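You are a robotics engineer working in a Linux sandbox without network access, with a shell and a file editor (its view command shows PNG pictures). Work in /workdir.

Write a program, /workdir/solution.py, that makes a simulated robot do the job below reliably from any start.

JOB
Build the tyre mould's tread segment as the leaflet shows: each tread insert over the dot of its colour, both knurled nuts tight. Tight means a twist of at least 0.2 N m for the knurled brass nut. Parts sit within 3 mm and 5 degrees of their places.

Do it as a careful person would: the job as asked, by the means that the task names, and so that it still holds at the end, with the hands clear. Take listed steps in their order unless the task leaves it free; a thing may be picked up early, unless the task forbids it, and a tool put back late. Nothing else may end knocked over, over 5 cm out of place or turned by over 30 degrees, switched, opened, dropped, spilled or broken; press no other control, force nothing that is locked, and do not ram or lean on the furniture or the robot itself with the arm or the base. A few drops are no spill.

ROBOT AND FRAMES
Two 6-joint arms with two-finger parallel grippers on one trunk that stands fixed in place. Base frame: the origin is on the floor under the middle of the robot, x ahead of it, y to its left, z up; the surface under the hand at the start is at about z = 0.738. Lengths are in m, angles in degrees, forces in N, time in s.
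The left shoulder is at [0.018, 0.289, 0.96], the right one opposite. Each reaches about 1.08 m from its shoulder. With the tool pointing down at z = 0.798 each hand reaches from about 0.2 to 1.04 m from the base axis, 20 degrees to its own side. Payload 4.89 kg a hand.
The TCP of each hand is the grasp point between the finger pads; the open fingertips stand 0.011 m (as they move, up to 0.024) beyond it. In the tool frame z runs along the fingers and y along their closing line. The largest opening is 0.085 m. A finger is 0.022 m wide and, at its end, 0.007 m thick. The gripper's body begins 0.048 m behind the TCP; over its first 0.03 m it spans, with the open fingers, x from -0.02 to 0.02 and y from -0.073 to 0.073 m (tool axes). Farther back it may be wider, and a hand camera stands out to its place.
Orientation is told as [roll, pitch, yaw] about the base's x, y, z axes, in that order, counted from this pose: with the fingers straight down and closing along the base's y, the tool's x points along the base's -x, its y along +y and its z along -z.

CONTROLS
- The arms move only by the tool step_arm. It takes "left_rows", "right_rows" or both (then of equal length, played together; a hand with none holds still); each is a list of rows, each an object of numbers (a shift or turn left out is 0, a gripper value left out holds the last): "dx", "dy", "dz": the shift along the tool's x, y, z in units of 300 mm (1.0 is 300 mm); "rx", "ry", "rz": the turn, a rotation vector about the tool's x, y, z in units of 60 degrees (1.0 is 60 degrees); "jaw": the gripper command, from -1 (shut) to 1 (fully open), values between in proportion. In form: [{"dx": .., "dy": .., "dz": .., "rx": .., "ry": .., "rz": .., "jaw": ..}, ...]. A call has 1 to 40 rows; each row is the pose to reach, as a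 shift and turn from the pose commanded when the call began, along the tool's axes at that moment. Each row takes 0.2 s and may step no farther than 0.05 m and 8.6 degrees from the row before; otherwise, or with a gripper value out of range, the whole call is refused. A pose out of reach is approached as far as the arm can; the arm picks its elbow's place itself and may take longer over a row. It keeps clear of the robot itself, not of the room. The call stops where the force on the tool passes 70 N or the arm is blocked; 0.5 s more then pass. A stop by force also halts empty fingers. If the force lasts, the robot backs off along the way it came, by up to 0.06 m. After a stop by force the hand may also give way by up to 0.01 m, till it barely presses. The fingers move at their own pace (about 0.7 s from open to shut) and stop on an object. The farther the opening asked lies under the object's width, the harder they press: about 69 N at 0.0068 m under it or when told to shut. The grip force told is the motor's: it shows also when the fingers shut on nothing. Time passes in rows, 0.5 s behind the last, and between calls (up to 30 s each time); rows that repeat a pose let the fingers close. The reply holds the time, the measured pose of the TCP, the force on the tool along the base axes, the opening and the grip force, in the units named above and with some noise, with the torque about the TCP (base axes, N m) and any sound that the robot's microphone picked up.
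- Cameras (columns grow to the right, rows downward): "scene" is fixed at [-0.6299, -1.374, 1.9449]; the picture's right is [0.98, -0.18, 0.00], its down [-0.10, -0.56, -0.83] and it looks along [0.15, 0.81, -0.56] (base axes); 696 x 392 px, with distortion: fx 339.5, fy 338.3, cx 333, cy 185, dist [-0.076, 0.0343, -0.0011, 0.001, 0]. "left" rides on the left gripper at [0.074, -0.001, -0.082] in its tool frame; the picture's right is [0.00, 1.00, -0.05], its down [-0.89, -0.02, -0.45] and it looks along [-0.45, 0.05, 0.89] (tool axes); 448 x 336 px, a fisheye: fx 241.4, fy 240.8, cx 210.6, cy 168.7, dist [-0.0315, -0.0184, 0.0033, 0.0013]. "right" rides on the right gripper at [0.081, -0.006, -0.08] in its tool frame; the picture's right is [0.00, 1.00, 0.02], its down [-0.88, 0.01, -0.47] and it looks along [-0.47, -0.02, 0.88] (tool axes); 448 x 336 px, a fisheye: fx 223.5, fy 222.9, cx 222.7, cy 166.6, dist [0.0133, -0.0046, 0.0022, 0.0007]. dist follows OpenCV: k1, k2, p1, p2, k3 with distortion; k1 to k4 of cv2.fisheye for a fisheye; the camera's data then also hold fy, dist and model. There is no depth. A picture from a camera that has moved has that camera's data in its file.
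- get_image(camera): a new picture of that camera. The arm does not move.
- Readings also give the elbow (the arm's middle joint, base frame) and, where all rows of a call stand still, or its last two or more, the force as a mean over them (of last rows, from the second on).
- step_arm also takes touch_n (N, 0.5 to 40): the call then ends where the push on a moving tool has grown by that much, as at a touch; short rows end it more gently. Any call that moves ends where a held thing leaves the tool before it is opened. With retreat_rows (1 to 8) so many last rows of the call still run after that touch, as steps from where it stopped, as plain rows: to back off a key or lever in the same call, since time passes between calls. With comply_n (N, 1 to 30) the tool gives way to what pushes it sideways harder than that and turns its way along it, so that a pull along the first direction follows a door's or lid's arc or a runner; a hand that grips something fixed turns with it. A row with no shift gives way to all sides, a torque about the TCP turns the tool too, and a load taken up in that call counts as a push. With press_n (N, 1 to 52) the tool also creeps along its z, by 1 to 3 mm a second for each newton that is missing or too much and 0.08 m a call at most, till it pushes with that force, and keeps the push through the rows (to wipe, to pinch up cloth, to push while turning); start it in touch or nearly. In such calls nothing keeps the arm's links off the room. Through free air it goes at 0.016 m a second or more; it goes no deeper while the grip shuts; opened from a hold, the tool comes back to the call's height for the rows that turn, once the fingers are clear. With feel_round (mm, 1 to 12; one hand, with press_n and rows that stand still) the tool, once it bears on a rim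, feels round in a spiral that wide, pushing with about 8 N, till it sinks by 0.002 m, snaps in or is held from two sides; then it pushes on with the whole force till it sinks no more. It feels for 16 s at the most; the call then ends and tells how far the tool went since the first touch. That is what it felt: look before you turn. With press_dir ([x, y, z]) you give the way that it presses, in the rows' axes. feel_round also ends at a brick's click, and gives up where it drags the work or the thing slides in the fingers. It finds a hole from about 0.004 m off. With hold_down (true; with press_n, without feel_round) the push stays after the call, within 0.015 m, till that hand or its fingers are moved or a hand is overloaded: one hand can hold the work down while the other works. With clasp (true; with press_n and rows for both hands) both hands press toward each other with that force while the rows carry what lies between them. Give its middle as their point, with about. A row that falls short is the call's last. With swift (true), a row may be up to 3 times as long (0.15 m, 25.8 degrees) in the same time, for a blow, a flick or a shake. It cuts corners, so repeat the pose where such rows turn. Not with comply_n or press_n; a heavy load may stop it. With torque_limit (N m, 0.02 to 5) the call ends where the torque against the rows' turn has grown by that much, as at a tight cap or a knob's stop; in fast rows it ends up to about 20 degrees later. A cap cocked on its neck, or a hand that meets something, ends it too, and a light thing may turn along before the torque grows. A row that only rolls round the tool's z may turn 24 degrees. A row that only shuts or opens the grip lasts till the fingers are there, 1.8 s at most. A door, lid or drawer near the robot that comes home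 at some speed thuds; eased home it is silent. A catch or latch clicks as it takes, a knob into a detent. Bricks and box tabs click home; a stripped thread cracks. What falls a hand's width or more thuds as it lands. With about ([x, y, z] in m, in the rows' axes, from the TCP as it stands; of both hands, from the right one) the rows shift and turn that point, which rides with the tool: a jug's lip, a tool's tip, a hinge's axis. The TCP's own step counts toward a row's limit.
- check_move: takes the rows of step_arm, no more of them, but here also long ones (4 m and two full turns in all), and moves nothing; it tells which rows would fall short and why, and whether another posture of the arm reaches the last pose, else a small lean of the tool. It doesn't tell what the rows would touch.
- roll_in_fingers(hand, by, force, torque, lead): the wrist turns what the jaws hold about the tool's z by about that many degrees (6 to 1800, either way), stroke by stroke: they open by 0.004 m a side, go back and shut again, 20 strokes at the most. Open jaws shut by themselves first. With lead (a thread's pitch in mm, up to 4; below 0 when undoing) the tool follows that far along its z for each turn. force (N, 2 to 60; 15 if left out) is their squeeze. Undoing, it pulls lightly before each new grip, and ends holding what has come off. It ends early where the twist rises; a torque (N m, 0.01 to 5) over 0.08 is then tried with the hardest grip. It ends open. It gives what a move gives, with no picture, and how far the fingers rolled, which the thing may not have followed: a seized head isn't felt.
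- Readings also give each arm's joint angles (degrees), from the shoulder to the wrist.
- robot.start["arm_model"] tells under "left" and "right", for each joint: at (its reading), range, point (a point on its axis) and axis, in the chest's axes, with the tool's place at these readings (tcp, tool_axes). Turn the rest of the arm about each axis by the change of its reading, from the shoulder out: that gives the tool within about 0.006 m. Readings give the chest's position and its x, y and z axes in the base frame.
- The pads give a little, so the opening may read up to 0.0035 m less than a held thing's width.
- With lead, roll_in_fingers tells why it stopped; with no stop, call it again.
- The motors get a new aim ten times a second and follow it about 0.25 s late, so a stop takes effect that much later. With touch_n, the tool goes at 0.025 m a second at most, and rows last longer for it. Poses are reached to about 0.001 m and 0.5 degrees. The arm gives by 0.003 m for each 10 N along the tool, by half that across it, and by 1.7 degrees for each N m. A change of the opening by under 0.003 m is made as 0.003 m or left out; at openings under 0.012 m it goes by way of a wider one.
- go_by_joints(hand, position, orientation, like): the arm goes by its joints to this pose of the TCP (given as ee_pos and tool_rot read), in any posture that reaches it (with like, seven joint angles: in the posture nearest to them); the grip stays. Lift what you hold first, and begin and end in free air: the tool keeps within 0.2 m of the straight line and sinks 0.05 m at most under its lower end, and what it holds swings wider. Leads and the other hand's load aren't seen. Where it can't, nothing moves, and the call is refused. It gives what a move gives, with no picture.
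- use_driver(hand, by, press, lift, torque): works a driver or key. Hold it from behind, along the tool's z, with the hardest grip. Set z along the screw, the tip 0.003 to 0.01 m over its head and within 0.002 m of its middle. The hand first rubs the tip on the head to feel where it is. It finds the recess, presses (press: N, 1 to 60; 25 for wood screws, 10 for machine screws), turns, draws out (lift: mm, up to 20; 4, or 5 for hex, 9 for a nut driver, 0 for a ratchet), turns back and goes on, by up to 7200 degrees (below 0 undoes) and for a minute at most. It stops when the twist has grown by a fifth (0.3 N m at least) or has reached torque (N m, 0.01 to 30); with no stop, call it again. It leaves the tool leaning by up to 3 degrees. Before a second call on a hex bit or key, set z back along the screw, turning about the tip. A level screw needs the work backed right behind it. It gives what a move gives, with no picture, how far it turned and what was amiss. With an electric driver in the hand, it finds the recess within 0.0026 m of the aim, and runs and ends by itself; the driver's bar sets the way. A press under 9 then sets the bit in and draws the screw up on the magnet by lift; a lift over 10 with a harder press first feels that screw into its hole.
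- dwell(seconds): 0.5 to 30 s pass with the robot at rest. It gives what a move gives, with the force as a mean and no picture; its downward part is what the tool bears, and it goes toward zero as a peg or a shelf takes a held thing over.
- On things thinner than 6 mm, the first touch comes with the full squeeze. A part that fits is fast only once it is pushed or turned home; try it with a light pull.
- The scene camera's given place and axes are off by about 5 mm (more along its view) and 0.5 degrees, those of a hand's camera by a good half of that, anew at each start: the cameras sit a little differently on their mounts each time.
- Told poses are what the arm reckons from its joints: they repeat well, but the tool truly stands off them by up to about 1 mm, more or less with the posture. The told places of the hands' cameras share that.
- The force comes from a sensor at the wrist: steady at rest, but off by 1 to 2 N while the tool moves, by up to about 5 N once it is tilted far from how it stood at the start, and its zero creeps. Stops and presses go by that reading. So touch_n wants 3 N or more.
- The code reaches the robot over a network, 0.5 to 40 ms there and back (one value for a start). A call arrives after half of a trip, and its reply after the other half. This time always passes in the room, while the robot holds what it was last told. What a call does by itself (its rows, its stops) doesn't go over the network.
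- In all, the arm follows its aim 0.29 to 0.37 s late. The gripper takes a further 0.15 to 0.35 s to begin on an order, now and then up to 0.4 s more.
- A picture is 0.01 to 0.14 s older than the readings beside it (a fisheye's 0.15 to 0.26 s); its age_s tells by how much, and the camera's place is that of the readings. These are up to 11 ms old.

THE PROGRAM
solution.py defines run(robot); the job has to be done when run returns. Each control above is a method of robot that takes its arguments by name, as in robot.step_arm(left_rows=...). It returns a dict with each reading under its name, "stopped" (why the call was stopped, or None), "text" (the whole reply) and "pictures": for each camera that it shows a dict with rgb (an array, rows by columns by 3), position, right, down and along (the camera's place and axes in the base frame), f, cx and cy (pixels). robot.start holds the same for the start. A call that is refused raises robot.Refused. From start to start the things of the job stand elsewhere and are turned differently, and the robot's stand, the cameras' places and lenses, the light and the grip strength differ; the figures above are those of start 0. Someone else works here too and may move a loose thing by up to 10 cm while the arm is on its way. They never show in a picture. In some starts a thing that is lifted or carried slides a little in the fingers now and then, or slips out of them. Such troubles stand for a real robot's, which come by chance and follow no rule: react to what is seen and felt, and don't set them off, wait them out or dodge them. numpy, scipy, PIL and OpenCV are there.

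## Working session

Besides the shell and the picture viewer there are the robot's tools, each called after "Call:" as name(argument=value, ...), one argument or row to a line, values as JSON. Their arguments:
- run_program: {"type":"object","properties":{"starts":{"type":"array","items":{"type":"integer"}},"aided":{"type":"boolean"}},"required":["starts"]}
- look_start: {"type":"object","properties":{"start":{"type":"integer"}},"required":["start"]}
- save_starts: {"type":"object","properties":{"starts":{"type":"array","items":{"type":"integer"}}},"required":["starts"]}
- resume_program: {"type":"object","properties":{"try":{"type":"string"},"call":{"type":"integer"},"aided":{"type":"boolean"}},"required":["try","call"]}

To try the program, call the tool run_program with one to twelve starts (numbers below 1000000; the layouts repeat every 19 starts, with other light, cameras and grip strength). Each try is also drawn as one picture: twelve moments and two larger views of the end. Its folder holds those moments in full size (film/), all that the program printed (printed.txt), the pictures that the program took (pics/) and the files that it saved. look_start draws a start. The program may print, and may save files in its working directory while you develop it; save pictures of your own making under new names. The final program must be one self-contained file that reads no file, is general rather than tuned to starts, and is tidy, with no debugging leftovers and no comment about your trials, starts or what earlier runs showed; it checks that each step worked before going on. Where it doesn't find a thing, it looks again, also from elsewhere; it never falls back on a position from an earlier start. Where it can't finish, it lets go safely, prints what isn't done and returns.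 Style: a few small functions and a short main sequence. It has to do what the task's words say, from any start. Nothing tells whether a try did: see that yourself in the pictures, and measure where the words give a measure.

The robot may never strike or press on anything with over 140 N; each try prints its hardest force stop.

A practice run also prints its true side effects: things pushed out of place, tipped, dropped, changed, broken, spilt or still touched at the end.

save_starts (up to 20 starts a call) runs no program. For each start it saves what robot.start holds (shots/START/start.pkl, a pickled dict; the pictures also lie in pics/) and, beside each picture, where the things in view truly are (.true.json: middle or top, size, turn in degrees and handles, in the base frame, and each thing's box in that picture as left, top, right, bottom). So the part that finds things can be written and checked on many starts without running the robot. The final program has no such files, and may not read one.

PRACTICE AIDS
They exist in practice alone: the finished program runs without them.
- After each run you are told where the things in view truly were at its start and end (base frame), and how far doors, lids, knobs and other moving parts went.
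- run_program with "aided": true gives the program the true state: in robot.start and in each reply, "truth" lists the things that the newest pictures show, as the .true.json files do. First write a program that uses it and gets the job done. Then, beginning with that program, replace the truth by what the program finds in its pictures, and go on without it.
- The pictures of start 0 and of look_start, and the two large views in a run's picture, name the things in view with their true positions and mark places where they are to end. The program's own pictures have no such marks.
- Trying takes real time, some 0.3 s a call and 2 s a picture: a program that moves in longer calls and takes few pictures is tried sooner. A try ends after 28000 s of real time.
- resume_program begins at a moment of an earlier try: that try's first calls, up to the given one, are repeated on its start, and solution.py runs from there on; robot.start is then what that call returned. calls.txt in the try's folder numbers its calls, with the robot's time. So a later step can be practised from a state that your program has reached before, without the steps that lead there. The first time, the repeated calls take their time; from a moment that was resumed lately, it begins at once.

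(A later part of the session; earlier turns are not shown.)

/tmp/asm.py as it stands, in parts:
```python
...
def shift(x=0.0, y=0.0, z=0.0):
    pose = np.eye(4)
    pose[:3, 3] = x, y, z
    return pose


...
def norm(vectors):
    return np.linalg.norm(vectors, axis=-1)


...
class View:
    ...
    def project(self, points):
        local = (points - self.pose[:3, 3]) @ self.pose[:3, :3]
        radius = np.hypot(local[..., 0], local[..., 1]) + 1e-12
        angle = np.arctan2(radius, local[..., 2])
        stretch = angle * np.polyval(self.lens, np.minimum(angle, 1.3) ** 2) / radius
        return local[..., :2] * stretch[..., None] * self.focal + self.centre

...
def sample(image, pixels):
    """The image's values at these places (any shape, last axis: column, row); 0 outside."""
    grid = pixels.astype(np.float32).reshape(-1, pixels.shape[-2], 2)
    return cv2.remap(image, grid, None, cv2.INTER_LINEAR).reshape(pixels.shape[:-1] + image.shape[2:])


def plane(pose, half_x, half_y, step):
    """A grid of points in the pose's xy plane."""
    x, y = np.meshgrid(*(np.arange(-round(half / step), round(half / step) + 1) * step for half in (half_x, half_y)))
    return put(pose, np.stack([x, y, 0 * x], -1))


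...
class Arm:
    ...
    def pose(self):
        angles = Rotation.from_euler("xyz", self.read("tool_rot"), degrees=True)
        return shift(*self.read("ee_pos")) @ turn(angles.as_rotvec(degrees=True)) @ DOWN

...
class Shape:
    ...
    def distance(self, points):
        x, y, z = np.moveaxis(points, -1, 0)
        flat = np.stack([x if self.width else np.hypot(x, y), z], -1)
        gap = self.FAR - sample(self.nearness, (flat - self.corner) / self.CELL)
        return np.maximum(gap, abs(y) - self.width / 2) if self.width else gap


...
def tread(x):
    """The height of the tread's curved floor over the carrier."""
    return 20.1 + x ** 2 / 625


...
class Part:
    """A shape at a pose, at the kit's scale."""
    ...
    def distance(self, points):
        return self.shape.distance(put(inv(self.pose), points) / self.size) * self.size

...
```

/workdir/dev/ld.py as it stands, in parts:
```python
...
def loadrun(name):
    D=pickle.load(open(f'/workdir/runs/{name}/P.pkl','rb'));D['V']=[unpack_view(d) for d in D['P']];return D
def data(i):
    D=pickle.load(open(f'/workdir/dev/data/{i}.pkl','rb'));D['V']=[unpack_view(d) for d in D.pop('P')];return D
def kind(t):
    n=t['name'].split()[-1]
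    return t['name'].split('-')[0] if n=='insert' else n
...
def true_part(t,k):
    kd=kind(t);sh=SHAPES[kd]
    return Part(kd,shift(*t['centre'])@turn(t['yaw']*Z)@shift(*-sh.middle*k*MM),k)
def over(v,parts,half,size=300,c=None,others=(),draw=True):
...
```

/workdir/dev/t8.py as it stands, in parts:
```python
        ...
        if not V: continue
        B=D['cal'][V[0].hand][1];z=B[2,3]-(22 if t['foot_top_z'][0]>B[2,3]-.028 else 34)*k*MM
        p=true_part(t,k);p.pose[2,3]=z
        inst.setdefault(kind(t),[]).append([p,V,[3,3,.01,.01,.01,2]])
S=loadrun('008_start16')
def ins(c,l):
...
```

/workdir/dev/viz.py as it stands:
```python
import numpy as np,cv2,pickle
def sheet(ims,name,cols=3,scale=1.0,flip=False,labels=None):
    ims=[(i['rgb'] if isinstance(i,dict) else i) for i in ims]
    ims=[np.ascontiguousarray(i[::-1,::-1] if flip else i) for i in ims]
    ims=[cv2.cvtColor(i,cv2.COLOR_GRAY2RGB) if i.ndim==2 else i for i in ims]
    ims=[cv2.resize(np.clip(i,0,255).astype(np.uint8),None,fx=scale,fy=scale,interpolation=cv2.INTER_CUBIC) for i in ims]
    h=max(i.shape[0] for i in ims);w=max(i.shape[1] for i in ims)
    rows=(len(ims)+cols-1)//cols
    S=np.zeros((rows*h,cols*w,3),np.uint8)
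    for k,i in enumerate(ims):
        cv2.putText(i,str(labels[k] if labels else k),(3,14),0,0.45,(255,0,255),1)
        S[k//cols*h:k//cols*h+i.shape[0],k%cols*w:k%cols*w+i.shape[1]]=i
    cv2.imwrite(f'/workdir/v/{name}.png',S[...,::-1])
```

View /workdir/v/a.png

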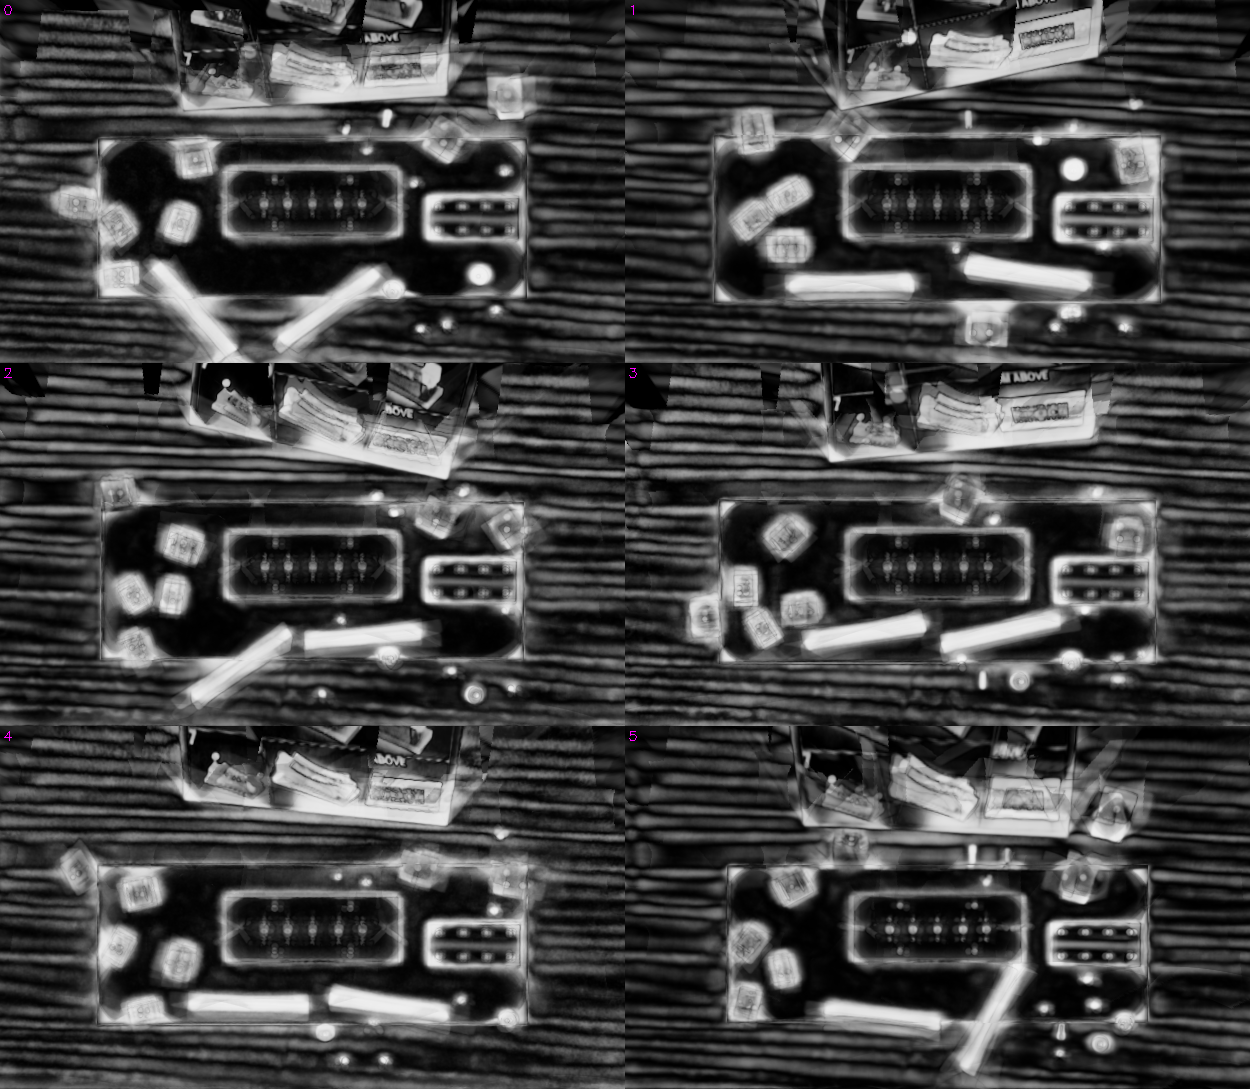

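```bash
cd /workdir/dev; cat > t12.py <<'E'
from ld import *
def sat(d,s):
    d=d.astype(np.float32);return d*d/(d*d+s*s)
def odd(v,w,s=.3):
    im=cv2.GaussianBlur(v.rgb,(0,0),.8)
    d=np.log(im+15)-np.log(cv2.medianBlur(im.astype(np.uint8),w)+15.)
    return sat(norm(2.5*d-1.5*d.mean(-1,keepdims=True)),s)
def glob_(v,px,w,mat,s,c):
    L=np.log(cv2.GaussianBlur(v.rgb,(0,0),.8)+15);L=c*L-(c-1)*L.mean(-1,keepdims=True)
    S=sample(L,px)
    return sat(np.min([norm(L-np.median(S[m&(w>.3*w[m].max())],0)) for m in (mat,~mat)],0),s)
res={}
for i in range(19):
    D=data(i);k=D['k'];B=D['B'];st=.002;G=plane(shift(0,0.035,0),.5,.284,st)
    x,y=G[...,0]/k,G[...,1]/k
    mat=(abs(x)<.36)&(abs(y+.025)<.135)
    G[...,2]=np.where(mat,-.022*k,-.034*k)
    fix=((abs(x)<.147)&(abs(y)<.057))|((abs(x-.27)<.08)&(abs(y+.025)<.037))|((abs(x)<.235)&(y>.17))
    acc={};n=.1
    for v in D['V']:
        if v.tag!='survey': continue
        P=put(B,G+.008*Z);px=v.project(P);w=sample(v.clear,px)*(.3/norm(P-v.pose[:3,3]))**4;n=n+w
        for nm,im in (('m25',odd(v,25)),('m41',odd(v,41)),('m101',odd(v,101,.5)),('g.5',glob_(v,px,w*~fix,mat,.5,3)),('g.8',glob_(v,px,w*~fix,mat,.8,5))):
            acc[nm]=acc.get(nm,0)+w*sample(im,px)
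    TP=[(kind(t),put(inv(B),t['centre']),true_part(t,k)) for t in D['truth'] if kind(t) in SHAPES]
    for nm,a in acc.items():
        for cls,kinds,sg,prior in (('big',list(DOTS)+['clamp'],7,['plate']),('nut',['nut'],4,list(DOTS)+['clamp','plate']),('small',['pin','dowel'],2,list(DOTS)+['clamp','plate','nut'])):
            m=~fix
            for kd,c,p in TP:
                if kd in prior: m&=p.distance(P)>.002
            im=(a/n).astype(np.float32)
            if cls=='big': g=cv2.GaussianBlur(im*m,(0,0),sg);r=g-.7*cv2.GaussianBlur(g,(0,0),sg)
            else:
                g=cv2.GaussianBlur(im*m,(0,0),sg);r=g-cv2.GaussianBlur(im,(0,0),sg*2)
            pk=np.argwhere((r==ndimage.maximum_filter(r,2*sg+1))&m);pk=pk[np.argsort(-r[tuple(pk.T)])];S=G[tuple(pk.T)]
            for kd,c,p in TP:
                if kd in kinds:
                    d=norm((S-c)[:,:2]);res.setdefault((cls,nm),[]).append((d.min()*1000,d.argmin()))
for key in sorted(res):
    a=np.array(res[key]);print(key,'dist',np.sort(a[:,0])[[len(a)//2,-10,-4,-3,-2,-1]],'rank',np.sort(a[:,1])[[-10,-5,-4,-3,-2,-1]])
E
time python t12.py
```

```text
('big', 'g.5') dist [ 5.81 17.13 20.36 21.86 22.66 22.85] rank [8. 9. 9. 9. 9. 9.]
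('big', 'g.8') dist [ 5.09 13.05 15.87 16.31 16.67 18.27] rank [ 8.  9.  9.  9.  9. 10.]
('big', 'm101') dist [ 8.33 25.78 36.53 37.07 43.87 55.01] rank [14. 15. 15. 16. 17. 19.]
('big', 'm25') dist [18.77 27.54 30.98 31.36 35.01 75.55] rank [17. 18. 19. 19. 21. 29.]
('big', 'm41') dist [15.62 26.57 29.12 29.55 31.29 31.64] rank [12. 13. 13. 15. 15. 24.]
('nut', 'g.5') dist [2.03 2.52 3.2  3.35 3.36 4.41] rank [ 1.  4.  5.  7.  8. 10.]
('nut', 'g.8') dist [1.77 2.36 3.35 3.36 4.33 4.66] rank [1. 2. 2. 4. 6. 7.]
('nut', 'm101') dist [ 2.34  3.47  5.17  5.39 26.59 26.84] rank [ 4. 11. 12. 12. 12. 13.]
('nut', 'm25') dist [2.6  4.05 6.25 6.32 6.41 6.53] rank [2. 4. 5. 6. 6. 7.]
('nut', 'm41') dist [2.21 2.76 5.17 5.21 5.56 6.41] rank [1. 4. 5. 5. 6. 8.]
('small', 'g.5') dist [1.38 3.47 5.01 5.03 5.1  6.56] rank [ 7.  7.  7.  8.  8. 10.]
('small', 'g.8') dist [1.4  3.13 5.01 5.1  5.33 6.56] rank [ 7. 10. 10. 12. 12. 33.]
('small', 'm101') dist [ 1.67  5.01 10.28 11.4  14.99 22.11] rank [ 38.  55.  58.  59.  65. 112.]
('small', 'm25') dist [1.52 4.19 6.56 6.69 6.89 7.09] rank [ 8.  9.  9. 10. 14. 14.]
('small', 'm41') dist [1.54 4.   6.56 6.69 6.89 7.09] rank [11. 14. 17. 20. 21. 94.]
real	0m34.250s
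user	0m35.715s
sys	0m1.099s
```

```bash
cd /workdir/dev; cat > t13.py <<'E'
from ld import *
inst={}
for i in range(19):
    D=data(i);k=D['k']
    for t in D['truth']:
        if kind(t) not in DOTS or t['tilt']>1: continue
        V=[v for v in D['V'] if v.tag=='close' and v.thing['centre']==t['centre']]
        if not V: continue
        B=D['cal'][V[0].hand][1];z=B[2,3]-(22 if t['foot_top_z'][0]>B[2,3]-.028 else 34)*k*MM
        p=true_part(t,k);p.pose[2,3]=z
        inst.setdefault(kind(t),[]).append([fit(p,V,[3,3,.01,.01,.01,2]),V])
ims=[]
for dz in (0.5,4):
  for c in DOTS:
    A=[]
    for p,V in inst[c]:
        G=plane(np.eye(4),25,30,.2);G[...,2]=tread(G[...,0]+DOTS[c])+dz
        for v in V: A.append(sample(v.rgb,v.project(put(p.pose,G*p.size))))
    im=np.mean(A,0);im=(im-im.mean())*2+128;im[::25,::25]=(255,0,0);ims.append(im[::-1])
S=loadrun('008_start16')
for kd in ('green','red','clamp','pin','nut'):
    for j in (1,3):
        v=[v for v in S['V'] if getattr(v,'kind','')==kd][j];p=fit(Part(kd,v.part,.963),[v],[1.1,1.1,1.1,.5,.5,.5]);ims.append(over(v,[p],.04 if p.shape.width else .022,250))
sheet(ims,'a',5)
E
python t13.py
```

```text
(no output)
```

View /workdir/v/a.png

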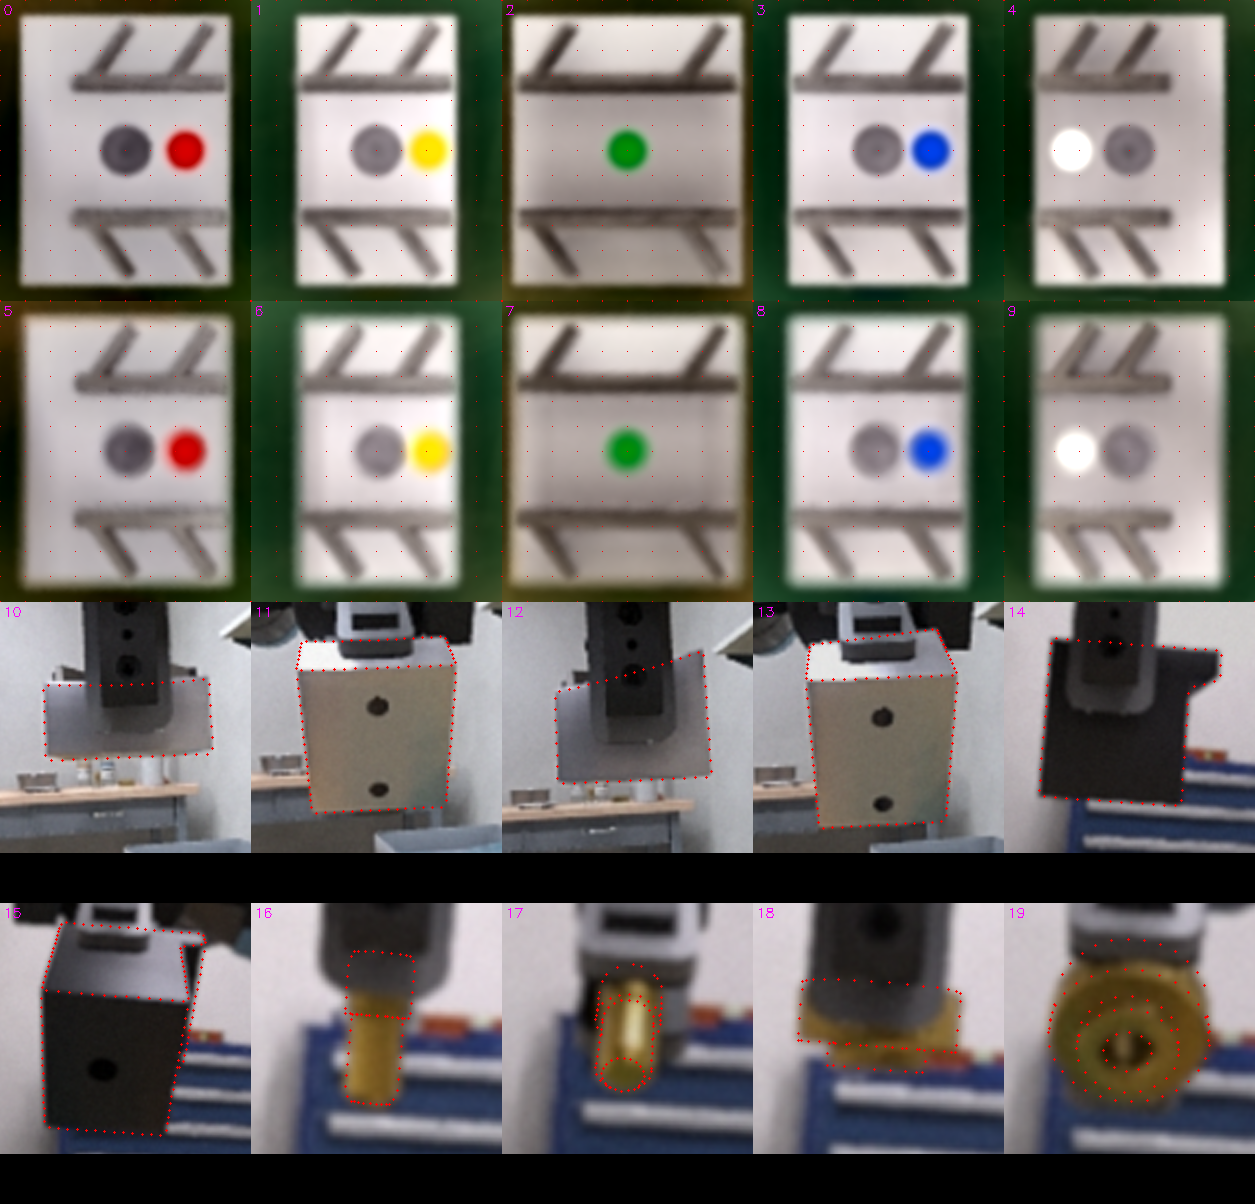

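```bash
cd /workdir/dev; cat > t14.py <<'E'
from ld import *
im=np.full((600,1200,3),255,np.uint8)
col=dict(red=(255,0,0),yellow=(220,220,0),green=(0,200,0),blue=(0,0,255),white=(255,0,255),pin=(255,128,0),nut=(128,64,0),dowel=(0,0,0),plate=(0,200,255),clamp=(150,150,150))
for i in range(19):
    D=data(i);k=D['k']
    for t in D['truth']:
        kd=kind(t)
        if kd not in SHAPES or 1<t['tilt']<80: continue
        V=[v for v in D['V'] if v.tag=='close' and v.thing['centre']==t['centre']]
        if not V: continue
        p=true_part(t,k)
        if t['tilt']<2:
            p=fit(p,V,[3,3,1,.01,.01,2])
            m=put(p.pose,np.array([DOT_SHIFT[kd],0,tread(DOTS[kd]+DOT_SHIFT[kd])] if kd in DOTS else [9*(kd in('nut','clamp')),0,33 if kd=='plate' else p.shape.high[2]])*p.size)
        else: m=np.array(t['centre'])
        V=sorted([v for v in D['V'] if sample(v.clear,v.project(m[None]))[0]>.9 and v.tag=='survey'],key=lambda v:norm(v.pose[:3,3]-m))[:5]
        for j in (0,1):
            C=[]
            for v in V:
                c=sample(v.rgb,v.project(plane(shift(*m),.0015,.0015,.0015))).mean((0,1))
                if j:
                    cv=[u for u in D['V'] if u.hand==v.hand and u.tag=='cal'];B=D['cal'][v.hand][1]
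                    w=np.median([sample(u.rgb,u.project(put(B,[[79.2*k*MM,-2*k*MM,0]])))[0] for u in cv],0);c=c/w*w.mean()
                C.append(np.log(c+10))
            c=np.mean(C,0);x,y=c[0]-c[1],(c[0]+c[1])/2-c[2]
            cv2.circle(im,(int(300+600*j+x*220),int(340-y*220)),3 if t['tilt']<2 else 6,col[kd],1)
sheet([im],'a',1)
E
python t14.py
```

```text
(no output)
```

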